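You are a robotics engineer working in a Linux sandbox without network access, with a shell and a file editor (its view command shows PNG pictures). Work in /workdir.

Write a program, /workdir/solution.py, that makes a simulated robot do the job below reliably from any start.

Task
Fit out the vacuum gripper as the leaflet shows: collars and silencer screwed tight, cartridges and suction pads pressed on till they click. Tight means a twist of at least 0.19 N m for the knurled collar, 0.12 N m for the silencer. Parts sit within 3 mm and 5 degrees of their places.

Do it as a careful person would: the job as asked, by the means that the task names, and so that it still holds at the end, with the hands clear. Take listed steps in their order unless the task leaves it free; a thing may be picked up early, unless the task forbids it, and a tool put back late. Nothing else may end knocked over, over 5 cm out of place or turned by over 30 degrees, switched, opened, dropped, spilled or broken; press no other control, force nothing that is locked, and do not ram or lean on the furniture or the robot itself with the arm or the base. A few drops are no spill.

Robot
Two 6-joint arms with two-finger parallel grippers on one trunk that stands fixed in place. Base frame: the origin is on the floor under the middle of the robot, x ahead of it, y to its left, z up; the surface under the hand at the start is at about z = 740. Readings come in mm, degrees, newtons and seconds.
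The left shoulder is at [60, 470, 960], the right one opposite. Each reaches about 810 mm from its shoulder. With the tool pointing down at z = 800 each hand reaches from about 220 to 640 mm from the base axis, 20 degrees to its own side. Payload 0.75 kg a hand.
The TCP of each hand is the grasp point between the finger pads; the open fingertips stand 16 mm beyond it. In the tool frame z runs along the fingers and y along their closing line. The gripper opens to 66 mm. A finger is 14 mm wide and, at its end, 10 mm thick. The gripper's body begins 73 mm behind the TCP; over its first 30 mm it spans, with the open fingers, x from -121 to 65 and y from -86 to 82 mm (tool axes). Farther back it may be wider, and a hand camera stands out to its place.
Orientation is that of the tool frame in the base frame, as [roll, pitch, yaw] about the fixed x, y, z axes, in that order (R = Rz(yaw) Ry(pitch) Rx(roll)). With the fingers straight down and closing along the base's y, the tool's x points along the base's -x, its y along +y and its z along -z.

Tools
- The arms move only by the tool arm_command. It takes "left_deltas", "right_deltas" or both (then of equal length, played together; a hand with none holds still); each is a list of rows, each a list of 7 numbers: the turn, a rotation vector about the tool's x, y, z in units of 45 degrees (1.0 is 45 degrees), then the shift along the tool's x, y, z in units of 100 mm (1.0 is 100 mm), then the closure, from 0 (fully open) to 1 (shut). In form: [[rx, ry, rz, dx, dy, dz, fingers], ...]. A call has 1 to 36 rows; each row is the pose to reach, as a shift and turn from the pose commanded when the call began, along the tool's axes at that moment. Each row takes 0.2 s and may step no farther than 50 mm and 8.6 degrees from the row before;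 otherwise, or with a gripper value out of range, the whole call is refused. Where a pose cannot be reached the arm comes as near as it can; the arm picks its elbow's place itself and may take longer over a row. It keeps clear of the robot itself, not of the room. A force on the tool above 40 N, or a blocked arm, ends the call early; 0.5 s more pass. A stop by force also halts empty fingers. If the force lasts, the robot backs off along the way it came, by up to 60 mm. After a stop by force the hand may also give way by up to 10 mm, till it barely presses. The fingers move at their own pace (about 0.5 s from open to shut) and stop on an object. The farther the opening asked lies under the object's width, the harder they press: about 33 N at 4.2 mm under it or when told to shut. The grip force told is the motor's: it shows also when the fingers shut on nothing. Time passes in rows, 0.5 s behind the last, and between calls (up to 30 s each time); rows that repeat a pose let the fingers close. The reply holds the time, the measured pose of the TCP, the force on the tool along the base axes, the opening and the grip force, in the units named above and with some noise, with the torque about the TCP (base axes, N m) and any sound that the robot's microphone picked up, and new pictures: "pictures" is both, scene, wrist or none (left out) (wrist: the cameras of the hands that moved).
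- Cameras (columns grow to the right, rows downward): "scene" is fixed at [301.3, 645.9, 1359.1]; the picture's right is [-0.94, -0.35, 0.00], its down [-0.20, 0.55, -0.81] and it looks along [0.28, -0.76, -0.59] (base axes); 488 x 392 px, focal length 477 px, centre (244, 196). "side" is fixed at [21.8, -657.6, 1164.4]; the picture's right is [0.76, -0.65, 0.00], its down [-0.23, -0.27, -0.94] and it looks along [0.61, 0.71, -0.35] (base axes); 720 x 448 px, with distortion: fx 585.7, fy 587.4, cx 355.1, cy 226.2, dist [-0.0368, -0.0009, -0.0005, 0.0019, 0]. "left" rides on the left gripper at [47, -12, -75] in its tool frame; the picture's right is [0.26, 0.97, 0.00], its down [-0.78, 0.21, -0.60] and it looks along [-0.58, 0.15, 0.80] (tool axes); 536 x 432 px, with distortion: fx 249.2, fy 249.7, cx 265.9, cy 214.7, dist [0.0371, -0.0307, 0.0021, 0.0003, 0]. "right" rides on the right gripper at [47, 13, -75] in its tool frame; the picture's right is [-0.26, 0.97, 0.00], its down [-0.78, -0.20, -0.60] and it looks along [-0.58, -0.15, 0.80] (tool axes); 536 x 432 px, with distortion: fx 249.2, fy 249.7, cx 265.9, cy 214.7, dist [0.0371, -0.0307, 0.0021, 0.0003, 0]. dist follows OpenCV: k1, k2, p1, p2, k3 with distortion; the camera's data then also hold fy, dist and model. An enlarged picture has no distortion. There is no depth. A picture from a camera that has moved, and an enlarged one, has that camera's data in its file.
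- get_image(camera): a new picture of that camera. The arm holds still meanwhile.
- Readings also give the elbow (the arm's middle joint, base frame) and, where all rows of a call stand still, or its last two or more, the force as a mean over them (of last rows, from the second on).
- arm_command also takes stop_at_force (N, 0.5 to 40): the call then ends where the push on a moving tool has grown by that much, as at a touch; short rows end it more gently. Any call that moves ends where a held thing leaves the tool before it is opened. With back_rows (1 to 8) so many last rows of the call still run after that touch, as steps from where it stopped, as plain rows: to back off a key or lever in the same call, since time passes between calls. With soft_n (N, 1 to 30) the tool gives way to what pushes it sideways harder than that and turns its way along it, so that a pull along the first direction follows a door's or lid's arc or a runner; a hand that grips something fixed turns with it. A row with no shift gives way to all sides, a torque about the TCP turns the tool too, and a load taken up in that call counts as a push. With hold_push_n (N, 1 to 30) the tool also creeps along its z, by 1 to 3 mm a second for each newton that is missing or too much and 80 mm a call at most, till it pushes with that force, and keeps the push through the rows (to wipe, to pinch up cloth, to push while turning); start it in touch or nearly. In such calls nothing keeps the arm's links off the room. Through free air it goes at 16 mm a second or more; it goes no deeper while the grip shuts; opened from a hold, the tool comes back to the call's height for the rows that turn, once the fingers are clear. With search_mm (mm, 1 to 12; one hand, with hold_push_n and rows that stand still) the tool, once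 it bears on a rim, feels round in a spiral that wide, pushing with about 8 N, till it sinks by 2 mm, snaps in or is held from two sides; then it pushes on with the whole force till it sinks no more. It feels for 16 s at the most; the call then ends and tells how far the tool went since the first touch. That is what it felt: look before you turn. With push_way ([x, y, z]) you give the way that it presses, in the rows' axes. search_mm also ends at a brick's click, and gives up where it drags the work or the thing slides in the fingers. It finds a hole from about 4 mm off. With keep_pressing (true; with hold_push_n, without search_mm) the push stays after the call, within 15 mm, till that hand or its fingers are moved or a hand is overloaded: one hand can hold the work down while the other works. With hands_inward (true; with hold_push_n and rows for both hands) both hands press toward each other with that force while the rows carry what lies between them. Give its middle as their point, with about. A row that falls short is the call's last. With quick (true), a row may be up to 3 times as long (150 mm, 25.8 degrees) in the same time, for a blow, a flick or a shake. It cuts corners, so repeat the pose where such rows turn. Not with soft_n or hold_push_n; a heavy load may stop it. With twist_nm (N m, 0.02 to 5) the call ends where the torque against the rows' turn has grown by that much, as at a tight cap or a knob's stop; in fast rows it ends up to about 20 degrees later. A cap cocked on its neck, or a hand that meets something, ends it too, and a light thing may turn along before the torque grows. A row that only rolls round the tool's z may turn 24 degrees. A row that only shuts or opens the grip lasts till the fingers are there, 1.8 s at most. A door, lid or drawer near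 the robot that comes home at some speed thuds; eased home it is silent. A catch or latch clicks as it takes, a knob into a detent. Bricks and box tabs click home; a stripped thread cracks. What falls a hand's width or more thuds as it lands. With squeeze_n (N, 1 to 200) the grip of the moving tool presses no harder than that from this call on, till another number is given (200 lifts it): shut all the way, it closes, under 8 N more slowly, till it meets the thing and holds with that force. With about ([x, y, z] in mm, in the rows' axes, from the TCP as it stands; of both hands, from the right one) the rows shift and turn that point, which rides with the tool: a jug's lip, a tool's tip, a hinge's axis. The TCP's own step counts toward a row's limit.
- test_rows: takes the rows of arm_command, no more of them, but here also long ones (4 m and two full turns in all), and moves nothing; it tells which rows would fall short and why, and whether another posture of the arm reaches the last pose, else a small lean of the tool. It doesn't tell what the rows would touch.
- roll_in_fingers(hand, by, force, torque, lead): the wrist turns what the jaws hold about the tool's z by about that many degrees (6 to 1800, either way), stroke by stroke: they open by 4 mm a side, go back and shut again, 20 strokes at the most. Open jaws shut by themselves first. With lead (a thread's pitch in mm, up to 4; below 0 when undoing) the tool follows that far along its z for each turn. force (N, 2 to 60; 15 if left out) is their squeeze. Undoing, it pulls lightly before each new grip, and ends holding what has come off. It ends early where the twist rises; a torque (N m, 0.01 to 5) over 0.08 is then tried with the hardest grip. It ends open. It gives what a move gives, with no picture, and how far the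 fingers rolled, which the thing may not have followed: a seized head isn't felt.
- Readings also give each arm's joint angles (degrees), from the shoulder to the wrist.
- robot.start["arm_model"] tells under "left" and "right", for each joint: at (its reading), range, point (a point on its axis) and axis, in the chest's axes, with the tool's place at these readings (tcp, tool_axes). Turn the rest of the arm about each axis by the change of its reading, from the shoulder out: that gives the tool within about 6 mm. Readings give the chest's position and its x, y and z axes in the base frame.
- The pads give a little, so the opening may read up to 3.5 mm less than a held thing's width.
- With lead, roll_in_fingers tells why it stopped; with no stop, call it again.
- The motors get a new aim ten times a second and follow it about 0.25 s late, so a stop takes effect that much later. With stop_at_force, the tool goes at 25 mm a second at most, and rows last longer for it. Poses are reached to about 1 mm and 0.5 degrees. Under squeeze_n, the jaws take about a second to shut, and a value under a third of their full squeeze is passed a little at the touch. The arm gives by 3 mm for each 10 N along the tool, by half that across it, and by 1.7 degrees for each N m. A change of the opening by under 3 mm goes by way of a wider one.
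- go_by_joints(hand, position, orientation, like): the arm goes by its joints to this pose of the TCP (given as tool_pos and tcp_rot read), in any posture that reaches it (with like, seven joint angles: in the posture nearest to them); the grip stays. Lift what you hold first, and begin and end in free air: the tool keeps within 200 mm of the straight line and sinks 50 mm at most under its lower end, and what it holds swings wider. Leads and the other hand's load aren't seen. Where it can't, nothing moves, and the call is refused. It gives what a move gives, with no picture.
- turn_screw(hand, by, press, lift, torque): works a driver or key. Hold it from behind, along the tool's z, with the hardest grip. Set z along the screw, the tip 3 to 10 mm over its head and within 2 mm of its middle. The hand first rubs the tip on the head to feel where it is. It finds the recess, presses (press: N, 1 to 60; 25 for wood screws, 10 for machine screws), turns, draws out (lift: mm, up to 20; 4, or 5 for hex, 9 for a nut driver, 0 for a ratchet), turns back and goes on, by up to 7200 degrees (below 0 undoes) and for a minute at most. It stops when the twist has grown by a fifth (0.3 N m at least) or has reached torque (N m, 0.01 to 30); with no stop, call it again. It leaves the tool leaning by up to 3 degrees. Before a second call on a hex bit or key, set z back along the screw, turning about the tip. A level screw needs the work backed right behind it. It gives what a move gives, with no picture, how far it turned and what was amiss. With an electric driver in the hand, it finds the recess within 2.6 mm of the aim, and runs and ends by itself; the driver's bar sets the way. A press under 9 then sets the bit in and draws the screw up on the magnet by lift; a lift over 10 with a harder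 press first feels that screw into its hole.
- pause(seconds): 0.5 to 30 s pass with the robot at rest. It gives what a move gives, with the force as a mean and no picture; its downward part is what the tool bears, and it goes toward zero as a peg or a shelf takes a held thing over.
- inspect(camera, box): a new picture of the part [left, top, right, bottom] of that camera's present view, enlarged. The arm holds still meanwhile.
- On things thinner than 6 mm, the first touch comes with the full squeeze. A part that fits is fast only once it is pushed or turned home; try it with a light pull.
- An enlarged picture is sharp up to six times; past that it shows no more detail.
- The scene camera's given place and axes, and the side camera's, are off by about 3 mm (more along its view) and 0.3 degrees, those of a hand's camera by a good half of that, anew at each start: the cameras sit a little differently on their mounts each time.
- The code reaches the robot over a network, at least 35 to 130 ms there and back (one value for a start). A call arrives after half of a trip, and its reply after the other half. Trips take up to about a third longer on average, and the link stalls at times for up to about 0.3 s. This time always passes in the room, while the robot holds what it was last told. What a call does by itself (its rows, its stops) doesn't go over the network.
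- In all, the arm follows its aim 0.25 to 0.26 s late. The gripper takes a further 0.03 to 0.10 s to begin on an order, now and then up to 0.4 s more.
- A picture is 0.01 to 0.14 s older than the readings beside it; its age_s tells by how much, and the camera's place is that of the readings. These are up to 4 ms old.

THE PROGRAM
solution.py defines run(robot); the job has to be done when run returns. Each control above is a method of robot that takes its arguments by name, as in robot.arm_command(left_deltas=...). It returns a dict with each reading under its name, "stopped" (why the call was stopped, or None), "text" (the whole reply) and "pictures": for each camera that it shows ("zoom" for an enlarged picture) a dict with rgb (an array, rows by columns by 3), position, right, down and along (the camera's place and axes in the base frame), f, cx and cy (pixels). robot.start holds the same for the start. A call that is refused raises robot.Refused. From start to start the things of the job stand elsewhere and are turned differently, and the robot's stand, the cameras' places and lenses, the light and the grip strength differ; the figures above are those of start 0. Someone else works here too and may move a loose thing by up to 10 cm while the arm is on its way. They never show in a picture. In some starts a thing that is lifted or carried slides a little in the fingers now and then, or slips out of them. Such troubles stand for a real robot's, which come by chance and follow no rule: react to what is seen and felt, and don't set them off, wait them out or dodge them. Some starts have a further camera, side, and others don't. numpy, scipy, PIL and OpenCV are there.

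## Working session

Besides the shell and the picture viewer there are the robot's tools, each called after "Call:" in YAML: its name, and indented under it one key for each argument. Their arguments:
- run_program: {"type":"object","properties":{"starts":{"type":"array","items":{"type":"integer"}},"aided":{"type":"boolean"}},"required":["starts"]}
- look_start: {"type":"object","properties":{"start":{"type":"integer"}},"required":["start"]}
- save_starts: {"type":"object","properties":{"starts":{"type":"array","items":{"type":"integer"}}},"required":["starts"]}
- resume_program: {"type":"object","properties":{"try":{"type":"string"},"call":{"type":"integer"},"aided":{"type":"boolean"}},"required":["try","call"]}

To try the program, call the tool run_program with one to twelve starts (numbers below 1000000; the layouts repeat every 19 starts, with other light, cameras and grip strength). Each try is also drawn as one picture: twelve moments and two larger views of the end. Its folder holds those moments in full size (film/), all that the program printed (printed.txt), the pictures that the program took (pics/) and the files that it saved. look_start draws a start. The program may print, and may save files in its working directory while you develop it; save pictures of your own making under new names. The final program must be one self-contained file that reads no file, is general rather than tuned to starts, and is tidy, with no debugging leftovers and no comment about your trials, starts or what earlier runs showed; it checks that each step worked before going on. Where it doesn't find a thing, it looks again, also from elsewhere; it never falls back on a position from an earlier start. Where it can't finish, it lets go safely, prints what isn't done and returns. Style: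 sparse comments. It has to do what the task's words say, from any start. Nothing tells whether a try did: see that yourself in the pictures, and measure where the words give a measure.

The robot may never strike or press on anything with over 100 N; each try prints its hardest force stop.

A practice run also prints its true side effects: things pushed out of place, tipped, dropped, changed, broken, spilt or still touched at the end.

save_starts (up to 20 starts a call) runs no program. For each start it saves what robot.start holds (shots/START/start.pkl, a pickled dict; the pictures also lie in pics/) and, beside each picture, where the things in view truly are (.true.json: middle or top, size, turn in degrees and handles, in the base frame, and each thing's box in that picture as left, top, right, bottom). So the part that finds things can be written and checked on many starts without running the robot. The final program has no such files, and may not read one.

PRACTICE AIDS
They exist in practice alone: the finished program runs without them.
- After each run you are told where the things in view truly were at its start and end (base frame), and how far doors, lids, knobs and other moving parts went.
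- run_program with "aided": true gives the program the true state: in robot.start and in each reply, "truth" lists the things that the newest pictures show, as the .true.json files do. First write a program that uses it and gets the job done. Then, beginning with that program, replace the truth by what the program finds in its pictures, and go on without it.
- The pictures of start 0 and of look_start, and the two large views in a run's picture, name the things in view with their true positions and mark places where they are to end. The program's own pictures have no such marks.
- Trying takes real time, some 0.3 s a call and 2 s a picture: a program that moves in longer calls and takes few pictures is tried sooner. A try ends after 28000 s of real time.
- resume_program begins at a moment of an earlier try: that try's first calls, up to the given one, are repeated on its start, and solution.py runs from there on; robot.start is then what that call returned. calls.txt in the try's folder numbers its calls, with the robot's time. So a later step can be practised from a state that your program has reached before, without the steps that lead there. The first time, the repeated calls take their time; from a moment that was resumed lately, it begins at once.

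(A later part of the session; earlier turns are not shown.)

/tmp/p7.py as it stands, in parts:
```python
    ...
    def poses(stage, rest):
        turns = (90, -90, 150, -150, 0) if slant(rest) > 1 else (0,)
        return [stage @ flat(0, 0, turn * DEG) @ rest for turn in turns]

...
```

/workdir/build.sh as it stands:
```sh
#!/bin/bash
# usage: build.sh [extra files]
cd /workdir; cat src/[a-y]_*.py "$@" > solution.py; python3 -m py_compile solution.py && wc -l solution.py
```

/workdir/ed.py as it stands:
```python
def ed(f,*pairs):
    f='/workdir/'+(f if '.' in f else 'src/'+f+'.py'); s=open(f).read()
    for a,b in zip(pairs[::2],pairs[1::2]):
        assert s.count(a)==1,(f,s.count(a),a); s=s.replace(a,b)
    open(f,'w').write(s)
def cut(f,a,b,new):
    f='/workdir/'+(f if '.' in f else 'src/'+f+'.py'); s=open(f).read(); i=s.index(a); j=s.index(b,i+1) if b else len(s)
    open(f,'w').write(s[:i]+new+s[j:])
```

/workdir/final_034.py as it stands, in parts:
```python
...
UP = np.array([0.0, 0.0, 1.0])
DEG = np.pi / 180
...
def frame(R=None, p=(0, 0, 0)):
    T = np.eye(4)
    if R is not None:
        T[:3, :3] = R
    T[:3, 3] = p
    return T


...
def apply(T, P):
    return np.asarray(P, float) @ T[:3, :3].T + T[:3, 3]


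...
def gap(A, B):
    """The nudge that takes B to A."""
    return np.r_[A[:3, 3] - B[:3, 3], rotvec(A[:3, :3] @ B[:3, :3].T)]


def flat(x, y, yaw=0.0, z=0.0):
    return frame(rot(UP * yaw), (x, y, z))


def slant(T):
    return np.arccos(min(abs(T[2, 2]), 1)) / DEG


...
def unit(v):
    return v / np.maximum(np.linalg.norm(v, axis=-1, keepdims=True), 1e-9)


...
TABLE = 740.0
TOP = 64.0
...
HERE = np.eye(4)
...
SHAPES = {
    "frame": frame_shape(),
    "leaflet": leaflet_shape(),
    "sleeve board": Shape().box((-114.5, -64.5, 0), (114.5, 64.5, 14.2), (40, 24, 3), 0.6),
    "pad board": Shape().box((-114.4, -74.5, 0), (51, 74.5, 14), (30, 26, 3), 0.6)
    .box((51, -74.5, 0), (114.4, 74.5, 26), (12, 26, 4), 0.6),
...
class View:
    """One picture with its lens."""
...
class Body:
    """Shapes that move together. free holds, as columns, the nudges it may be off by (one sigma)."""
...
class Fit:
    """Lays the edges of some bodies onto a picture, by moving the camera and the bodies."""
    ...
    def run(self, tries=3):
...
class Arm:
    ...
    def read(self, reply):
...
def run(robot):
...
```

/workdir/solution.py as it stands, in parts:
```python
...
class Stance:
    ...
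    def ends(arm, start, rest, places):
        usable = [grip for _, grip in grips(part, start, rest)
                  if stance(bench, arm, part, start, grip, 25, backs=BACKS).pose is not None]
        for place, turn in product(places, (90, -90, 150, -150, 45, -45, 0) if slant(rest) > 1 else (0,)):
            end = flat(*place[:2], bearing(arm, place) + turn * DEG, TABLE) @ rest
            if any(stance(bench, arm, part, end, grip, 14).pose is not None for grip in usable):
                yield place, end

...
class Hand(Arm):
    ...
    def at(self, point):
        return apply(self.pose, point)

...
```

```bash
cd /workdir; cat > t70.py <<'EOF'
import json,pickle,sys
exec(open('final_034.py').read())
np.set_printoptions(precision=1,suppress=True)
def load(s,n):
    p='runs/034_start%d/pics/%03d_right'%(s,n); j=json.load(open(p+'.json')); j['rgb']=cv2.imread(p+'.png')[...,::-1].copy(); return View(j)
for s,n in ((74,55),(73,51),(78,56),(81,63)):
    v=load(s,n); fx=(460,70) if s==73 else (510,20)
    F=flat(*fx,0,TABLE); eye=v.pose
    v.fingers=()
    best=None
    for k in range(3):
        fit=Fit(v,eye,np.diag([8,8,8,2.5*DEG,2.5*DEG,2.5*DEG]) if k==0 else np.diag([3,3,3,DEG,DEG,DEG]),[Body(F,[(SHAPES['frame'],HERE)])]).run(); eye=fit.eye
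    print(s,'frame fit %.2f'%fit.score,gap(eye,v.pose)[:3])
    res=[]
    for dx,dz in ((0,-3),(2.5,0),(5,-2)):
        out=unit((F[:3,3]-eye[:3,3])*[1,1,0]); P0=frame(None,apply(F,(0,0,TOP+dz))+dx*out)
        f=Fit(v,eye,np.zeros((6,0)),[Body(P0@frame(None,UP*24),[(SHAPES['silencer'],frame(None,-UP*24))],np.diag([2,2,2,3*DEG,3*DEG,0])[:,:5])]).run()
        T=f.poses[0]@frame(None,-UP*24); off=T[:3,3]-apply(F,(0,0,TOP))
        print('   score %.2f off'%f.score,off,'outward %.1f'%(off@out),'lean %.1f'%slant(T))
EOF
python3 t70.py
```

```text
74 frame fit 0.56 [-10.7   6.7  -1.5]
   score 0.66 off [ 1.4  1.2 -1.9] outward 1.8 lean 1.3
   score 0.67 off [ 2.   1.4 -0. ] outward 2.4 lean 1.3
   score 0.63 off [ 3.9  3.  -1.9] outward 5.0 lean 0.9
73 frame fit 0.45 [ 0.2 -1.6  1.8]
   score 0.58 off [ 1.   0.4 -3.2] outward 1.0 lean 1.2
   score 0.61 off [ 2.5  1.8 -3.3] outward 3.0 lean 2.5
   score 0.62 off [ 2.9  2.2 -3.5] outward 3.6 lean 2.6
78 frame fit 0.44 [ 4.7 -4.2 -1.4]
   score 0.56 off [ 2.5  1.6 -3.3] outward 2.9 lean 2.6
   score 0.57 off [ 2.6  1.6 -3.3] outward 3.0 lean 2.8
   score 0.56 off [ 2.8  1.8 -3.6] outward 3.3 lean 2.5
81 frame fit 0.46 [-2.  -3.9 -6.1]
   score 0.63 off [ 2.4  1.7 -3.4] outward 2.9 lean 2.7
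   score 0.63 off [ 2.6  1.8 -3.4] outward 3.1 lean 2.9
   score 0.63 off [ 2.8  2.  -3.6] outward 3.5 lean 2.7
```

```bash
cd /workdir; python3 - <<'EOF'
from ed import ed
ed('i_hand','''        off = self.at(self.foot) - mouth
        return self.clicked or off[2] < -min(4.0, 0.55 * spec.depth) and np.linalg.norm(off[:2]) < 4.5
''','''        off, deep = self.at(self.foot) - mouth, min(4.0, 0.55 * spec.depth + 0.02 * slant(self.hold))
        return self.clicked or off[2] < -deep and np.linalg.norm(off[:2]) < 4.5
''')
EOF
grep -n -A4 "^def slant" src/*.py; ./build.sh; diff final_034.py solution.py; awk 'length>120' solution.py; cp solution.py final_038.py
```

```text
src/a_head.py:53:def slant(T):
src/a_head.py-54-    return np.arccos(min(abs(T[2, 2]), 1)) / DEG
src/a_head.py-55-
src/a_head.py-56-
src/a_head.py-57-def standing(T):
1979 solution.py
1540,1541c1540,1541
<         off = self.at(self.foot) - mouth
<         return self.clicked or off[2] < -min(4.0, 0.55 * spec.depth) and np.linalg.norm(off[:2]) < 4.5
---
>         off, deep = self.at(self.foot) - mouth, min(4.0, 0.55 * spec.depth + 0.02 * slant(self.hold))
>         return self.clicked or off[2] < -deep and np.linalg.norm(off[:2]) < 4.5
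```

Call:
run_program:
  starts: [85,86,87,88,89,90,91,92,94,95,96,131]

```text
start 85: the program ran to its end; ended at 1979 s after 1169 calls; force stops 0; side effects: none; picture: runs/038_start85/film.png
truly, at the start (base frame, mm): spacer sleeve middle [586.0, 256.0, 765.0], turned 80.0 degrees; spacer sleeve middle [576.0, 197.0, 765.0], turned 80.0 degrees; spacer sleeve middle [531.0, 266.0, 765.0], turned 80.0 degrees; spacer sleeve middle [521.0, 207.0, 765.0], turned 80.0 degrees; knurled collar middle [476.0, 276.0, 760.0], turned 80.0 degrees; large suction pad middle [533.0, -161.0, 772.0], turned 77.0 degrees; knurled collar middle [466.0, 217.0, 760.0], turned 80.0 degrees; large suction pad middle [445.0, -215.0, 772.0], turned 77.0 degrees; knurled collar middle [421.0, 286.0, 760.0], turned 80.0 degrees; small suction pad middle [517.0, -231.0, 772.0], turned 77.0 degrees; knurled collar middle [411.0, 226.0, 760.0], turned 80.0 degrees; small suction pad middle [461.0, -145.0, 772.0], turned 77.0 degrees; silencer middle [607.0, -215.0, 784.0], turned 77.0 degrees; ejector cartridge middle [618.0, -168.0, 771.0], turned 77.0 degrees; filter cartridge middle [596.0, -262.0, 768.0], turned 77.0 degrees; sleeve board middle [499.0, 241.0, 750.0], turned -100.0 degrees
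truly, at the end (base frame, mm): spacer sleeve middle [560.0, -68.0, 815.0], turned 81.0 degrees; spacer sleeve middle [459.0, -68.0, 815.0], turned 57.0 degrees; spacer sleeve middle [460.0, 108.0, 815.0], turned 69.0 degrees; spacer sleeve middle [560.0, 108.0, 815.0], turned 74.0 degrees; knurled collar middle [560.0, -68.0, 832.0], turned 113.0 degrees; large suction pad middle [460.0, 108.0, 858.0], turned 134.0 degrees; knurled collar middle [460.0, -68.0, 832.0], turned 7.0 degrees; large suction pad middle [560.0, 108.0, 858.0], turned 179.0 degrees; knurled collar middle [460.0, 108.0, 832.0], turned 56.0 degrees; small suction pad middle [460.0, -68.0, 858.0], turned 105.0 degrees; knurled collar middle [560.0, 108.0, 832.0], turned 66.0 degrees; small suction pad middle [560.0, -68.0, 858.0], turned 76.0 degrees; silencer middle [510.0, 20.0, 822.0], turned 101.0 degrees; ejector cartridge middle [510.0, 64.0, 809.0], turned 129.0 degrees; filter cartridge middle [510.0, -24.0, 806.0], turned 101.0 degrees; brown mailer front wall middle [405.0, -670.0, 741.0], turned to 0.0 degrees (shut 90.0, open 0.0)
truly, parts that move: brown mailer front wall turns from 90 (shut) to 0 (open) degrees: 0 at the start, 0 to 0 on the way, 0 at the end
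hitch: stopped in row 8 (left hand): the held thing left the tool; the commanded pose is now the measured one
hitch: the collar is upside down
all parts are fitted

start 86: the program ran to its end; ended at 1902 s after 1045 calls; force stops 0; side effects: none; picture: runs/038_start86/film.png
truly, at the start (base frame, mm): spacer sleeve middle [675.0, 238.0, 765.0], turned 70.0 degrees; spacer sleeve middle [654.0, 182.0, 765.0], turned 70.0 degrees; spacer sleeve middle [623.0, 257.0, 765.0], turned 70.0 degrees; spacer sleeve middle [602.0, 201.0, 765.0], turned 70.0 degrees; knurled collar middle [570.0, 277.0, 760.0], turned 70.0 degrees; large suction pad middle [521.0, -210.0, 772.0], turned 92.0 degrees; knurled collar middle [549.0, 221.0, 760.0], turned 70.0 degrees; large suction pad middle [449.0, -284.0, 772.0], turned 92.0 degrees; knurled collar middle [518.0, 296.0, 760.0], turned 70.0 degrees; small suction pad middle [523.0, -282.0, 772.0], turned 92.0 degrees; knurled collar middle [497.0, 240.0, 760.0], turned 70.0 degrees; small suction pad middle [447.0, -212.0, 772.0], turned 92.0 degrees; silencer middle [606.0, -243.0, 784.0], turned 92.0 degrees; ejector cartridge middle [604.0, -195.0, 771.0], turned 92.0 degrees; filter cartridge middle [607.0, -291.0, 768.0], turned 92.0 degrees; brown mailer front wall middle [405.0, -670.0, 741.0], turned to 0.0 degrees (shut 90.0, open 0.0)
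truly, at the end (base frame, mm): spacer sleeve middle [560.0, -68.0, 815.0], turned 34.0 degrees; spacer sleeve middle [460.0, -68.0, 815.0], turned 53.0 degrees; spacer sleeve middle [460.0, 108.0, 815.0], turned 47.0 degrees; spacer sleeve middle [560.0, 108.0, 815.0], turned 48.0 degrees; knurled collar middle [560.0, 108.0, 832.0], turned 42.0 degrees; large suction pad middle [460.0, 108.0, 858.0], turned 153.0 degrees; knurled collar middle [460.0, -68.0, 832.0], turned 15.0 degrees; large suction pad middle [560.0, 108.0, 858.0], turned 179.0 degrees; knurled collar middle [560.0, -68.0, 832.0], turned -40.0 degrees; small suction pad middle [560.0, -68.0, 858.0], turned 110.0 degrees; knurled collar middle [460.0, 108.0, 832.0], turned 44.0 degrees; small suction pad middle [460.0, -68.0, 858.0], turned 104.0 degrees; silencer middle [510.0, 20.0, 822.0], turned 121.0 degrees; ejector cartridge middle [510.0, 64.0, 809.0], turned 125.0 degrees; filter cartridge middle [510.0, -24.0, 806.0], turned 120.0 degrees; brown mailer front wall middle [405.0, -670.0, 741.0], turned to 0.0 degrees (shut 90.0, open 0.0)
truly, parts that move: brown mailer front wall turns from 90 (shut) to 0 (open) degrees: 0 at the start, 0 to 0 on the way, 0 at the end
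hitch: the sleeve is not where it was
all parts are fitted

start 87: the program ran to its end; ended at 1843 s after 1058 calls; force stops 0; side effects: none; picture: runs/038_start87/film.png
truly, at the start (base frame, mm): spacer sleeve middle [594.0, 179.0, 765.0], turned 58.0 degrees; spacer sleeve middle [563.0, 128.0, 765.0], turned 58.0 degrees; spacer sleeve middle [547.0, 209.0, 765.0], turned 58.0 degrees; spacer sleeve middle [515.0, 157.0, 765.0], turned 58.0 degrees; knurled collar middle [499.0, 238.0, 760.0], turned 58.0 degrees; large suction pad middle [526.0, -129.0, 772.0], turned 79.0 degrees; knurled collar middle [468.0, 187.0, 760.0], turned 58.0 degrees; large suction pad middle [439.0, -186.0, 772.0], turned 79.0 degrees; knurled collar middle [451.0, 267.0, 760.0], turned 58.0 degrees; small suction pad middle [512.0, -199.0, 772.0], turned 79.0 degrees; knurled collar middle [420.0, 216.0, 760.0], turned 58.0 degrees; small suction pad middle [453.0, -115.0, 772.0], turned 79.0 degrees; silencer middle [601.0, -180.0, 784.0], turned 79.0 degrees; ejector cartridge middle [610.0, -133.0, 771.0], turned 79.0 degrees; filter cartridge middle [592.0, -227.0, 768.0], turned 79.0 degrees; brown mailer right front ear middle [407.0, -775.0, 741.0], turned to -0.0 degrees (shut 90.0, open 0.0)
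truly, at the end (base frame, mm): spacer sleeve middle [460.0, -67.0, 815.0], turned 34.0 degrees; spacer sleeve middle [560.0, -68.0, 815.0], turned 99.0 degrees; spacer sleeve middle [560.0, 109.0, 815.0], turned 54.0 degrees; spacer sleeve middle [460.0, 108.0, 815.0], turned 112.0 degrees; knurled collar middle [460.0, -68.0, 832.0], turned 2.0 degrees; large suction pad middle [460.0, 108.0, 858.0], turned 93.0 degrees; knurled collar middle [560.0, -68.0, 832.0], turned -28.0 degrees; large suction pad middle [560.0, 108.0, 858.0], turned 176.0 degrees; knurled collar middle [460.0, 108.0, 832.0], turned 31.0 degrees; small suction pad middle [460.0, -67.0, 858.0], turned 94.0 degrees; knurled collar middle [560.0, 108.0, 832.0], turned 48.0 degrees; small suction pad middle [560.0, -68.0, 858.0], turned 75.0 degrees; silencer middle [510.0, 20.0, 822.0], turned 106.0 degrees; ejector cartridge middle [510.0, 64.0, 809.0], turned 99.0 degrees; filter cartridge middle [510.0, -23.0, 807.0], turned 101.0 degrees; brown mailer front wall middle [406.0, -670.0, 741.0], turned to 0.0 degrees (shut 90.0, open 0.0)
truly, parts that move: brown mailer right front ear turns from 90 (shut) to 0 (open) degrees: -0 at the start, -0 to -0 on the way, -0 at the end; brown mailer front wall turns from 90 (shut) to 0 (open) degrees: 0 at the start, 0 to 0 on the way, 0 at the end
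hitch: the fingers did not close on the silencer
all parts are fitted

start 88: the program ran to its end; ended at 1629 s after 961 calls; force stops 0; side effects: none; picture: runs/038_start88/film.png
truly, at the start (base frame, mm): spacer sleeve middle [546.0, 281.0, 765.0], turned 69.0 degrees; spacer sleeve middle [525.0, 225.0, 765.0], turned 69.0 degrees; spacer sleeve middle [493.0, 301.0, 765.0], turned 69.0 degrees; spacer sleeve middle [472.0, 244.0, 765.0], turned 69.0 degrees; knurled collar middle [441.0, 320.0, 760.0], turned 69.0 degrees; large suction pad middle [514.0, -95.0, 772.0], turned 67.0 degrees; knurled collar middle [420.0, 264.0, 760.0], turned 69.0 degrees; large suction pad middle [418.0, -133.0, 772.0], turned 67.0 degrees; knurled collar middle [388.0, 340.0, 760.0], turned 69.0 degrees; small suction pad middle [486.0, -162.0, 772.0], turned 67.0 degrees; knurled collar middle [367.0, 284.0, 760.0], turned 69.0 degrees; small suction pad middle [445.0, -67.0, 772.0], turned 67.0 degrees; silencer middle [577.0, -161.0, 784.0], turned 67.0 degrees; ejector cartridge middle [596.0, -116.0, 771.0], turned 67.0 degrees; filter cartridge middle [559.0, -205.0, 768.0], turned 67.0 degrees; sleeve board middle [457.0, 282.0, 750.0], turned -111.0 degrees
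truly, at the end (base frame, mm): spacer sleeve middle [359.0, 208.0, 815.0], turned 50.0 degrees; spacer sleeve middle [460.0, 208.0, 815.0], turned 70.0 degrees; spacer sleeve middle [460.0, 32.0, 815.0], turned 66.0 degrees; spacer sleeve middle [360.0, 32.0, 815.0], turned 127.0 degrees; knurled collar middle [360.0, 208.0, 832.0], turned 39.0 degrees; large suction pad middle [360.0, 208.0, 858.0], turned 129.0 degrees; knurled collar middle [360.0, 32.0, 832.0], turned 93.0 degrees; large suction pad middle [461.0, 208.0, 858.0], turned 134.0 degrees; knurled collar middle [460.0, 208.0, 832.0], turned 47.0 degrees; small suction pad middle [360.0, 32.0, 858.0], turned 91.0 degrees; knurled collar middle [460.0, 32.0, 832.0], turned -91.0 degrees; small suction pad middle [460.0, 32.0, 858.0], turned 73.0 degrees; silencer middle [410.0, 120.0, 822.0], turned 84.0 degrees; ejector cartridge middle [410.0, 164.0, 809.0], turned 118.0 degrees; filter cartridge middle [410.0, 76.0, 806.0], turned 93.0 degrees; brown mailer right front ear middle [307.0, -675.0, 741.0], turned to -0.0 degrees (shut 90.0, open 0.0)
truly, parts that move: brown mailer right front ear turns from 90 (shut) to 0 (open) degrees: -0 at the start, -0 to -0 on the way, -0 at the end
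all parts are fitted

start 89: the program ran to its end; ended at 1959 s after 1124 calls; force stops 0; side effects: none; picture: runs/038_start89/film.png
truly, at the start (base frame, mm): spacer sleeve middle [599.0, 285.0, 765.0], turned 120.0 degrees; spacer sleeve middle [629.0, 233.0, 765.0], turned 120.0 degrees; spacer sleeve middle [550.0, 257.0, 765.0], turned 120.0 degrees; spacer sleeve middle [580.0, 205.0, 765.0], turned 120.0 degrees; knurled collar middle [502.0, 229.0, 760.0], turned 120.0 degrees; large suction pad middle [561.0, -194.0, 772.0], turned 110.0 degrees; knurled collar middle [532.0, 177.0, 760.0], turned 120.0 degrees; large suction pad middle [516.0, -287.0, 772.0], turned 110.0 degrees; knurled collar middle [453.0, 201.0, 760.0], turned 120.0 degrees; small suction pad middle [586.0, -262.0, 772.0], turned 110.0 degrees; knurled collar middle [483.0, 149.0, 760.0], turned 120.0 degrees; small suction pad middle [492.0, -219.0, 772.0], turned 110.0 degrees; silencer middle [653.0, -200.0, 784.0], turned 110.0 degrees; ejector cartridge middle [636.0, -154.0, 771.0], turned 110.0 degrees; filter cartridge middle [669.0, -245.0, 768.0], turned 110.0 degrees; brown mailer front wall middle [406.0, -670.0, 741.0], turned to 0.0 degrees (shut 90.0, open 0.0)
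truly, at the end (base frame, mm): spacer sleeve middle [560.0, -67.0, 815.0], turned 98.0 degrees; spacer sleeve middle [460.0, -68.0, 815.0], turned 88.0 degrees; spacer sleeve middle [460.0, 108.0, 815.0], turned 112.0 degrees; spacer sleeve middle [560.0, 108.0, 815.0], turned 112.0 degrees; knurled collar middle [460.0, 108.0, 832.0], turned 96.0 degrees; large suction pad middle [460.0, 108.0, 858.0], turned 172.0 degrees; knurled collar middle [460.0, -68.0, 832.0], turned -37.0 degrees; large suction pad middle [560.0, 108.0, 858.0], turned -140.0 degrees; knurled collar middle [560.0, 108.0, 832.0], turned 111.0 degrees; small suction pad middle [460.0, -68.0, 858.0], turned 134.0 degrees; knurled collar middle [560.0, -68.0, 832.0], turned 116.0 degrees; small suction pad middle [560.0, -68.0, 858.0], turned 118.0 degrees; silencer middle [510.0, 20.0, 822.0], turned 133.0 degrees; ejector cartridge middle [510.0, 64.0, 809.0], turned 140.0 degrees; filter cartridge middle [510.0, -24.0, 806.0], turned 134.0 degrees; brown mailer front wall middle [406.0, -670.0, 741.0], turned to 0.0 degrees (shut 90.0, open 0.0)
truly, parts that move: brown mailer front wall turns from 90 (shut) to 0 (open) degrees: 0 at the start, 0 to 0 on the way, 0 at the end
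hitch: stopped in row 9 (left hand): the held thing left the tool; the commanded pose is now the measured one
hitch: the collar is upside down
all parts are fitted

start 90: the program ran to its end; ended at 1867 s after 1047 calls; force stops 0; side effects: none; picture: runs/038_start90/film.png
truly, at the start (base frame, mm): spacer sleeve middle [596.0, 310.0, 765.0], turned 108.0 degrees; spacer sleeve middle [615.0, 253.0, 765.0], turned 108.0 degrees; spacer sleeve middle [543.0, 293.0, 765.0], turned 108.0 degrees; spacer sleeve middle [562.0, 236.0, 765.0], turned 108.0 degrees; knurled collar middle [490.0, 275.0, 760.0], turned 108.0 degrees; large suction pad middle [537.0, -140.0, 772.0], turned 90.0 degrees; knurled collar middle [509.0, 218.0, 760.0], turned 108.0 degrees; large suction pad middle [462.0, -211.0, 772.0], turned 90.0 degrees; knurled collar middle [437.0, 258.0, 760.0], turned 108.0 degrees; small suction pad middle [536.0, -212.0, 772.0], turned 90.0 degrees; knurled collar middle [455.0, 201.0, 760.0], turned 108.0 degrees; small suction pad middle [463.0, -139.0, 772.0], turned 90.0 degrees; silencer middle [621.0, -176.0, 784.0], turned 90.0 degrees; ejector cartridge middle [621.0, -128.0, 771.0], turned 90.0 degrees; filter cartridge middle [620.0, -224.0, 768.0], turned 90.0 degrees; brown mailer front wall middle [405.0, -670.0, 741.0], turned to 0.0 degrees (shut 90.0, open 0.0)
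truly, at the end (base frame, mm): spacer sleeve middle [560.0, -68.0, 815.0], turned 95.0 degrees; spacer sleeve middle [460.0, -68.0, 815.0], turned 75.0 degrees; spacer sleeve middle [460.0, 108.0, 815.0], turned 56.0 degrees; spacer sleeve middle [560.0, 108.0, 815.0], turned 97.0 degrees; knurled collar middle [560.0, -68.0, 832.0], turned 2.0 degrees; large suction pad middle [460.0, 108.0, 858.0], turned 146.0 degrees; knurled collar middle [460.0, -68.0, 832.0], turned 25.0 degrees; large suction pad middle [561.0, 108.0, 858.0], turned -170.0 degrees; knurled collar middle [460.0, 108.0, 832.0], turned 98.0 degrees; small suction pad middle [460.0, -68.0, 858.0], turned 107.0 degrees; knurled collar middle [560.0, 108.0, 832.0], turned 97.0 degrees; small suction pad middle [560.0, -68.0, 858.0], turned 91.0 degrees; silencer middle [510.0, 20.0, 822.0], turned 110.0 degrees; ejector cartridge middle [510.0, 64.0, 809.0], turned 118.0 degrees; filter cartridge middle [510.0, -24.0, 806.0], turned 111.0 degrees; brown mailer front wall middle [405.0, -670.0, 741.0], turned to 0.0 degrees (shut 90.0, open 0.0)
truly, parts that move: brown mailer front wall turns from 90 (shut) to 0 (open) degrees: 0 at the start, 0 to 0 on the way, 0 at the end
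all parts are fitted

start 91: the program ran to its end; ended at 1427 s after 804 calls; force stops 0; side effects: none; picture: runs/038_start91/film.png
truly, at the start (base frame, mm): spacer sleeve middle [455.0, 96.0, 765.0], turned 92.0 degrees; spacer sleeve middle [457.0, 36.0, 765.0], turned 92.0 degrees; spacer sleeve middle [399.0, 94.0, 765.0], turned 92.0 degrees; spacer sleeve middle [401.0, 34.0, 765.0], turned 92.0 degrees; knurled collar middle [343.0, 92.0, 760.0], turned 92.0 degrees; large suction pad middle [417.0, -293.0, 772.0], turned 112.0 degrees; knurled collar middle [345.0, 32.0, 760.0], turned 92.0 degrees; large suction pad middle [376.0, -388.0, 772.0], turned 112.0 degrees; knurled collar middle [287.0, 90.0, 760.0], turned 92.0 degrees; small suction pad middle [445.0, -360.0, 772.0], turned 112.0 degrees; knurled collar middle [289.0, 30.0, 760.0], turned 92.0 degrees; small suction pad middle [349.0, -321.0, 772.0], turned 112.0 degrees; silencer middle [509.0, -295.0, 784.0], turned 112.0 degrees; ejector cartridge middle [491.0, -250.0, 771.0], turned 112.0 degrees; filter cartridge middle [527.0, -339.0, 768.0], turned 112.0 degrees; sleeve board middle [372.0, 63.0, 750.0], turned -88.0 degrees
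truly, at the end (base frame, mm): spacer sleeve middle [310.0, -218.0, 815.0], turned 40.0 degrees; spacer sleeve middle [410.0, -218.0, 815.0], turned 85.0 degrees; spacer sleeve middle [310.0, -42.0, 815.0], turned 86.0 degrees; spacer sleeve middle [410.0, -42.0, 815.0], turned 81.0 degrees; knurled collar middle [310.0, -218.0, 832.0], turned 43.0 degrees; large suction pad middle [310.0, -41.0, 858.0], turned 106.0 degrees; knurled collar middle [410.0, -218.0, 832.0], turned 2.0 degrees; large suction pad middle [410.0, -41.0, 858.0], turned 149.0 degrees; knurled collar middle [310.0, -42.0, 832.0], turned 80.0 degrees; small suction pad middle [311.0, -218.0, 858.0], turned 142.0 degrees; knurled collar middle [410.0, -42.0, 832.0], turned 63.0 degrees; small suction pad middle [410.0, -218.0, 858.0], turned 121.0 degrees; silencer middle [360.0, -130.0, 822.0], turned 145.0 degrees; ejector cartridge middle [361.0, -85.0, 810.0], turned 137.0 degrees; filter cartridge middle [360.0, -174.0, 806.0], turned 158.0 degrees; brown mailer left front ear middle [257.0, -715.0, 741.0], turned to -0.0 degrees (shut 90.0, open 0.0)
truly, parts that move: brown mailer left front ear turns from 90 (shut) to 0 (open) degrees: -0 at the start, -0 to -0 on the way, -0 at the end
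all parts are fitted

start 92: the program ran to its end; ended at 1766 s after 1012 calls; force stops 0; side effects: none; picture: runs/038_start92/film.png
truly, at the start (base frame, mm): spacer sleeve middle [582.0, 257.0, 765.0], turned 69.0 degrees; spacer sleeve middle [560.0, 201.0, 765.0], turned 69.0 degrees; spacer sleeve middle [529.0, 277.0, 765.0], turned 69.0 degrees; spacer sleeve middle [508.0, 221.0, 765.0], turned 69.0 degrees; knurled collar middle [477.0, 297.0, 760.0], turned 69.0 degrees; large suction pad middle [526.0, -101.0, 772.0], turned 62.0 degrees; knurled collar middle [455.0, 241.0, 760.0], turned 69.0 degrees; large suction pad middle [427.0, -130.0, 772.0], turned 62.0 degrees; knurled collar middle [425.0, 318.0, 760.0], turned 69.0 degrees; small suction pad middle [492.0, -165.0, 772.0], turned 62.0 degrees; knurled collar middle [403.0, 262.0, 760.0], turned 69.0 degrees; small suction pad middle [460.0, -66.0, 772.0], turned 62.0 degrees; silencer middle [584.0, -172.0, 784.0], turned 62.0 degrees; ejector cartridge middle [606.0, -129.0, 771.0], turned 62.0 degrees; filter cartridge middle [561.0, -214.0, 768.0], turned 62.0 degrees; sleeve board middle [492.0, 259.0, 750.0], turned -111.0 degrees
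truly, at the end (base frame, mm): spacer sleeve middle [410.0, 158.0, 815.0], turned 48.0 degrees; spacer sleeve middle [410.0, -18.0, 815.0], turned 106.0 degrees; spacer sleeve middle [510.0, 159.0, 815.0], turned 48.0 degrees; spacer sleeve middle [510.0, -18.0, 815.0], turned 66.0 degrees; knurled collar middle [410.0, -18.0, 832.0], turned -32.0 degrees; large suction pad middle [410.0, 158.0, 858.0], turned 139.0 degrees; knurled collar middle [510.0, -18.0, 832.0], turned 52.0 degrees; large suction pad middle [510.0, 158.0, 858.0], turned 155.0 degrees; knurled collar middle [410.0, 158.0, 832.0], turned 36.0 degrees; small suction pad middle [510.0, -19.0, 858.0], turned 74.0 degrees; knurled collar middle [510.0, 158.0, 832.0], turned 55.0 degrees; small suction pad middle [410.0, -18.0, 858.0], turned 29.0 degrees; silencer middle [460.0, 70.0, 822.0], turned 94.0 degrees; ejector cartridge middle [460.0, 114.0, 809.0], turned 82.0 degrees; filter cartridge middle [460.0, 26.0, 806.0], turned 86.0 degrees; brown mailer right front ear middle [357.0, -725.0, 741.0], turned to -0.0 degrees (shut 90.0, open 0.0)
truly, parts that move: brown mailer front wall turns from 90 (shut) to 0 (open) degrees: 0 at the start, 0 to 0 on the way, 0 at the end; brown mailer right front ear turns from 90 (shut) to 0 (open) degrees: -0 at the start, -0 to -0 on the way, -0 at the end
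all parts are fitted

start 94: the program ran to its end; ended at 1762 s after 1030 calls; force stops 0; side effects: none; picture: runs/038_start94/film.png
truly, at the start (base frame, mm): spacer sleeve middle [596.0, 297.0, 765.0], turned 120.0 degrees; spacer sleeve middle [626.0, 245.0, 765.0], turned 120.0 degrees; spacer sleeve middle [548.0, 270.0, 765.0], turned 120.0 degrees; spacer sleeve middle [577.0, 218.0, 765.0], turned 120.0 degrees; knurled collar middle [499.0, 242.0, 760.0], turned 120.0 degrees; large suction pad middle [520.0, -205.0, 772.0], turned 76.0 degrees; knurled collar middle [528.0, 190.0, 760.0], turned 120.0 degrees; large suction pad middle [430.0, -257.0, 772.0], turned 76.0 degrees; knurled collar middle [450.0, 215.0, 760.0], turned 120.0 degrees; small suction pad middle [502.0, -275.0, 772.0], turned 76.0 degrees; knurled collar middle [480.0, 162.0, 760.0], turned 120.0 degrees; small suction pad middle [448.0, -187.0, 772.0], turned 76.0 degrees; silencer middle [592.0, -261.0, 784.0], turned 76.0 degrees; ejector cartridge middle [604.0, -214.0, 771.0], turned 76.0 degrees; filter cartridge middle [581.0, -307.0, 768.0], turned 76.0 degrees; pad board middle [515.0, -241.0, 753.0], turned -104.0 degrees
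truly, at the end (base frame, mm): spacer sleeve middle [560.0, -68.0, 815.0], turned 106.0 degrees; spacer sleeve middle [460.0, -67.0, 815.0], turned 102.0 degrees; spacer sleeve middle [460.0, 108.0, 815.0], turned 99.0 degrees; spacer sleeve middle [560.0, 108.0, 815.0], turned 118.0 degrees; knurled collar middle [560.0, 108.0, 832.0], turned 94.0 degrees; large suction pad middle [460.0, 108.0, 858.0], turned 151.0 degrees; knurled collar middle [460.0, -68.0, 832.0], turned 94.0 degrees; large suction pad middle [560.0, 108.0, 858.0], turned 179.0 degrees; knurled collar middle [460.0, 108.0, 832.0], turned 103.0 degrees; small suction pad middle [560.0, -68.0, 858.0], turned 83.0 degrees; knurled collar middle [560.0, -68.0, 832.0], turned 107.0 degrees; small suction pad middle [460.0, -68.0, 858.0], turned 85.0 degrees; silencer middle [510.0, 20.0, 822.0], turned 102.0 degrees; ejector cartridge middle [510.0, 64.0, 809.0], turned 118.0 degrees; filter cartridge middle [510.0, -24.0, 806.0], turned 103.0 degrees; brown mailer front wall middle [405.0, -670.0, 741.0], turned to 0.0 degrees (shut 90.0, open 0.0)
truly, parts that move: brown mailer front wall turns from 90 (shut) to 0 (open) degrees: 0 at the start, 0 to 0 on the way, 0 at the end
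all parts are fitted

start 95: the program ran to its end; ended at 1761 s after 1017 calls; force stops 0; side effects: none; picture: runs/038_start95/film.png
truly, at the start (base frame, mm): spacer sleeve middle [654.0, 229.0, 765.0], turned 86.0 degrees; spacer sleeve middle [649.0, 169.0, 765.0], turned 86.0 degrees; spacer sleeve middle [598.0, 233.0, 765.0], turned 86.0 degrees; spacer sleeve middle [594.0, 173.0, 765.0], turned 86.0 degrees; knurled collar middle [542.0, 237.0, 760.0], turned 86.0 degrees; large suction pad middle [536.0, -201.0, 772.0], turned 79.0 degrees; knurled collar middle [538.0, 177.0, 760.0], turned 86.0 degrees; large suction pad middle [450.0, -257.0, 772.0], turned 79.0 degrees; knurled collar middle [486.0, 241.0, 760.0], turned 86.0 degrees; small suction pad middle [522.0, -272.0, 772.0], turned 79.0 degrees; knurled collar middle [482.0, 181.0, 760.0], turned 86.0 degrees; small suction pad middle [464.0, -186.0, 772.0], turned 79.0 degrees; silencer middle [612.0, -253.0, 784.0], turned 79.0 degrees; ejector cartridge middle [621.0, -206.0, 771.0], turned 79.0 degrees; filter cartridge middle [602.0, -300.0, 768.0], turned 79.0 degrees; brown mailer front wall middle [405.0, -670.0, 741.0], turned to 0.0 degrees (shut 90.0, open 0.0)
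truly, at the end (base frame, mm): spacer sleeve middle [560.0, -68.0, 815.0], turned 49.0 degrees; spacer sleeve middle [460.0, -68.0, 815.0], turned 74.0 degrees; spacer sleeve middle [560.0, 108.0, 815.0], turned 73.0 degrees; spacer sleeve middle [460.0, 108.0, 815.0], turned 97.0 degrees; knurled collar middle [560.0, -68.0, 832.0], turned -7.0 degrees; large suction pad middle [460.0, 108.0, 858.0], turned 164.0 degrees; knurled collar middle [460.0, -68.0, 832.0], turned 58.0 degrees; large suction pad middle [560.0, 108.0, 858.0], turned 162.0 degrees; knurled collar middle [460.0, 108.0, 832.0], turned 59.0 degrees; small suction pad middle [560.0, -68.0, 858.0], turned 95.0 degrees; knurled collar middle [560.0, 108.0, 832.0], turned 63.0 degrees; small suction pad middle [460.0, -68.0, 858.0], turned 70.0 degrees; silencer middle [510.0, 20.0, 822.0], turned 108.0 degrees; ejector cartridge middle [510.0, 64.0, 809.0], turned 104.0 degrees; filter cartridge middle [510.0, -24.0, 806.0], turned 106.0 degrees; brown mailer front wall middle [405.0, -670.0, 741.0], turned to 0.0 degrees (shut 90.0, open 0.0)
truly, parts that move: brown mailer front wall turns from 90 (shut) to 0 (open) degrees: 0 at the start, 0 to 0 on the way, 0 at the end
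all parts are fitted

start 96: the program ran to its end; ended at 1540 s after 932 calls; force stops 0; side effects: none; picture: runs/038_start96/film.png
truly, at the start (base frame, mm): spacer sleeve middle [592.0, 151.0, 765.0], turned 58.0 degrees; spacer sleeve middle [560.0, 100.0, 765.0], turned 58.0 degrees; spacer sleeve middle [544.0, 180.0, 765.0], turned 58.0 degrees; spacer sleeve middle [512.0, 129.0, 765.0], turned 58.0 degrees; knurled collar middle [497.0, 210.0, 760.0], turned 58.0 degrees; large suction pad middle [494.0, -101.0, 772.0], turned 100.0 degrees; knurled collar middle [465.0, 159.0, 760.0], turned 58.0 degrees; large suction pad middle [434.0, -185.0, 772.0], turned 100.0 degrees; knurled collar middle [449.0, 240.0, 760.0], turned 58.0 degrees; small suction pad middle [507.0, -172.0, 772.0], turned 100.0 degrees; knurled collar middle [417.0, 189.0, 760.0], turned 58.0 degrees; small suction pad middle [421.0, -114.0, 772.0], turned 100.0 degrees; silencer middle [583.0, -122.0, 784.0], turned 100.0 degrees; ejector cartridge middle [575.0, -75.0, 771.0], turned 100.0 degrees; filter cartridge middle [591.0, -169.0, 768.0], turned 100.0 degrees; brown mailer front wall middle [305.0, -670.0, 741.0], turned to 0.0 degrees (shut 90.0, open 0.0)
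truly, at the end (base frame, mm): spacer sleeve middle [460.0, -68.0, 815.0], turned 40.0 degrees; spacer sleeve middle [360.0, -68.0, 815.0], turned 34.0 degrees; spacer sleeve middle [460.0, 108.0, 815.0], turned 46.0 degrees; spacer sleeve middle [360.0, 108.0, 815.0], turned -11.0 degrees; knurled collar middle [360.0, 108.0, 832.0], turned -7.0 degrees; large suction pad middle [360.0, 108.0, 858.0], turned 82.0 degrees; knurled collar middle [460.0, -68.0, 832.0], turned 49.0 degrees; large suction pad middle [460.0, 108.0, 858.0], turned 147.0 degrees; knurled collar middle [460.0, 108.0, 832.0], turned 35.0 degrees; small suction pad middle [460.0, -68.0, 858.0], turned 111.0 degrees; knurled collar middle [360.0, -68.0, 832.0], turned 36.0 degrees; small suction pad middle [360.0, -68.0, 858.0], turned 68.0 degrees; silencer middle [410.0, 20.0, 822.0], turned 127.0 degrees; ejector cartridge middle [410.0, 64.0, 809.0], turned 144.0 degrees; filter cartridge middle [410.0, -24.0, 806.0], turned 123.0 degrees; brown mailer front wall middle [305.0, -670.0, 741.0], turned to 0.0 degrees (shut 90.0, open 0.0)
truly, parts that move: brown mailer front wall turns from 90 (shut) to 0 (open) degrees: 0 at the start, 0 to 0 on the way, 0 at the end
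all parts are fitted

start 131: the program ran to its end; ended at 1899 s after 1108 calls; force stops 0; side effects: none; picture: runs/038_start131/film.png
truly, at the start (base frame, mm): spacer sleeve middle [570.0, 211.0, 765.0], turned 81.0 degrees; spacer sleeve middle [561.0, 152.0, 765.0], turned 81.0 degrees; spacer sleeve middle [515.0, 220.0, 765.0], turned 81.0 degrees; spacer sleeve middle [506.0, 161.0, 765.0], turned 81.0 degrees; knurled collar middle [460.0, 229.0, 760.0], turned 81.0 degrees; large suction pad middle [597.0, -129.0, 772.0], turned 100.0 degrees; knurled collar middle [450.0, 169.0, 760.0], turned 81.0 degrees; large suction pad middle [536.0, -213.0, 772.0], turned 100.0 degrees; knurled collar middle [404.0, 237.0, 760.0], turned 81.0 degrees; small suction pad middle [609.0, -200.0, 772.0], turned 100.0 degrees; knurled collar middle [395.0, 178.0, 760.0], turned 81.0 degrees; small suction pad middle [524.0, -142.0, 772.0], turned 100.0 degrees; silencer middle [685.0, -151.0, 784.0], turned 100.0 degrees; ejector cartridge middle [677.0, -103.0, 771.0], turned 100.0 degrees; filter cartridge middle [694.0, -198.0, 768.0], turned 100.0 degrees; sleeve board middle [483.0, 195.0, 750.0], turned -99.0 degrees
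truly, at the end (base frame, mm): spacer sleeve middle [560.0, 108.0, 815.0], turned 78.0 degrees; spacer sleeve middle [460.0, -68.0, 815.0], turned 86.0 degrees; spacer sleeve middle [460.0, 108.0, 815.0], turned 67.0 degrees; spacer sleeve middle [560.0, -68.0, 815.0], turned 148.0 degrees; knurled collar middle [560.0, 108.0, 832.0], turned 66.0 degrees; large suction pad middle [460.0, 108.0, 858.0], turned 122.0 degrees; knurled collar middle [460.0, -68.0, 832.0], turned 31.0 degrees; large suction pad middle [560.0, 108.0, 858.0], turned -155.0 degrees; knurled collar middle [560.0, -68.0, 832.0], turned 4.0 degrees; small suction pad middle [560.0, -68.0, 858.0], turned 114.0 degrees; knurled collar middle [460.0, 108.0, 832.0], turned 59.0 degrees; small suction pad middle [460.0, -69.0, 858.0], turned 135.0 degrees; silencer middle [510.0, 20.0, 822.0], turned 122.0 degrees; ejector cartridge middle [511.0, 64.0, 809.0], turned 97.0 degrees; filter cartridge middle [510.0, -24.0, 806.0], turned 122.0 degrees; brown mailer front wall middle [405.0, -670.0, 741.0], turned to 0.0 degrees (shut 90.0, open 0.0)
truly, parts that move: brown mailer front wall turns from 90 (shut) to 0 (open) degrees: 0 at the start, 0 to 0 on the way, 0 at the end
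hitch: stopped in row 2 (left hand): the held thing left the tool; the commanded pose is now the measured one
all parts are fitted
```

```bash
cd /workdir; cmp solution.py runs/038_start131/solution.py && echo identical; python3 - <<'EOF'
import cv2, numpy as np, glob, os
S=[85,86,87,88,89,90,91,92,94,95,96,131]
ims=[]
for s in S:
    im=cv2.imread('runs/038_start%d/film.png'%s)[600:1000,70:570]
    im=cv2.resize(im,(425,340),interpolation=cv2.INTER_AREA)
    cv2.putText(im,str(s),(5,25),0,.9,(0,255,255),2); ims.append(im)
cv2.imwrite('/tmp/ends.png',np.vstack([np.hstack(ims[k:k+4]) for k in (0,4,8)]))
cols=[]
for s in (85,86,87,89,131):
    fs=sorted((int(os.path.basename(f).split('_')[0]),f) for f in glob.glob('runs/038_start%d/pics/*.png'%s))
    z=[k for k,f in fs if 'zoom' in f]; print(s,z)
    w=[(k,f) for k,f in fs if 'left' in f or 'right' in f]
    if z: pick=[[f for k,f in w if k<z[0]][-1],[f for k,f in fs if k==z[0]][0],[f for k,f in w if k>z[0]][0]]
    else: print([k for k,f in w][:20]); pick=[f for k,f in w if k>20][5:8]
    col=[]
    for f in pick:
        im=cv2.resize(cv2.imread(f),(340,270),interpolation=cv2.INTER_AREA); im=(255*(im/255.)**.75).astype(np.uint8)
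        cv2.putText(im,'%d %s'%(s,os.path.basename(f)[:-4]),(4,16),0,.55,(0,255,255),2); col.append(im)
    cols.append(np.vstack(col))
cv2.imwrite('/tmp/h.png',np.hstack(cols))
EOF
```

```text
identical
85 [667]
86 [357]
87 []
[0, 0, 5, 7, 10, 12, 17, 19, 24, 26, 45, 48, 60, 64, 69, 71, 99, 163, 167, 169]
89 [642]
131 [816]
```

View /tmp/ends.png

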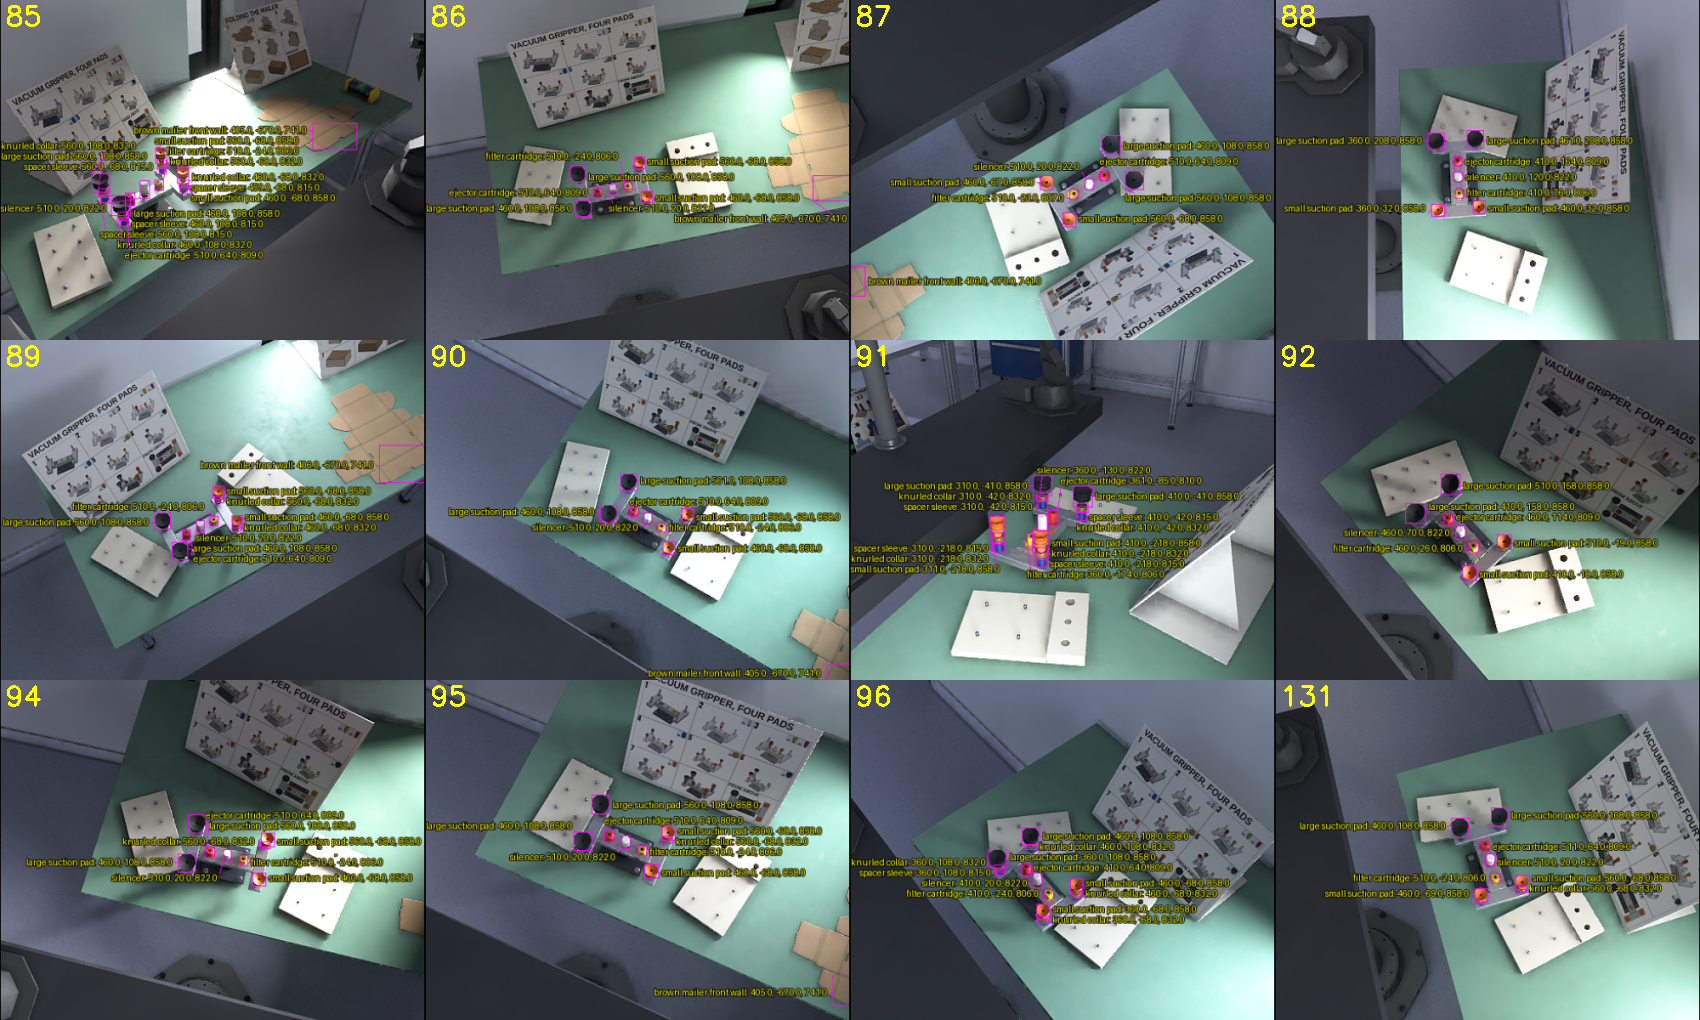

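View /tmp/h.png

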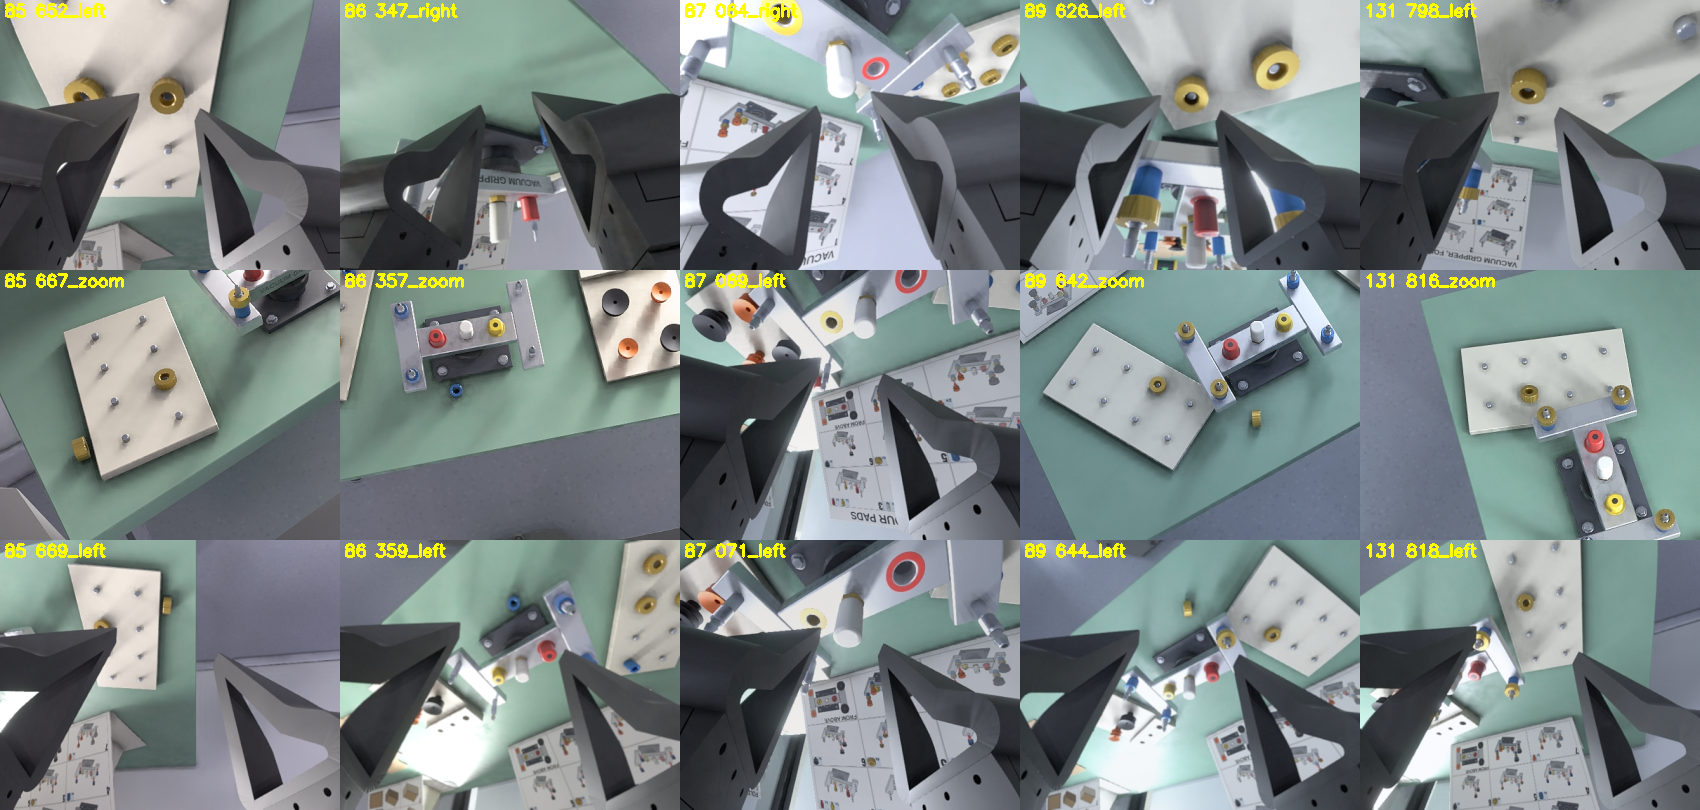

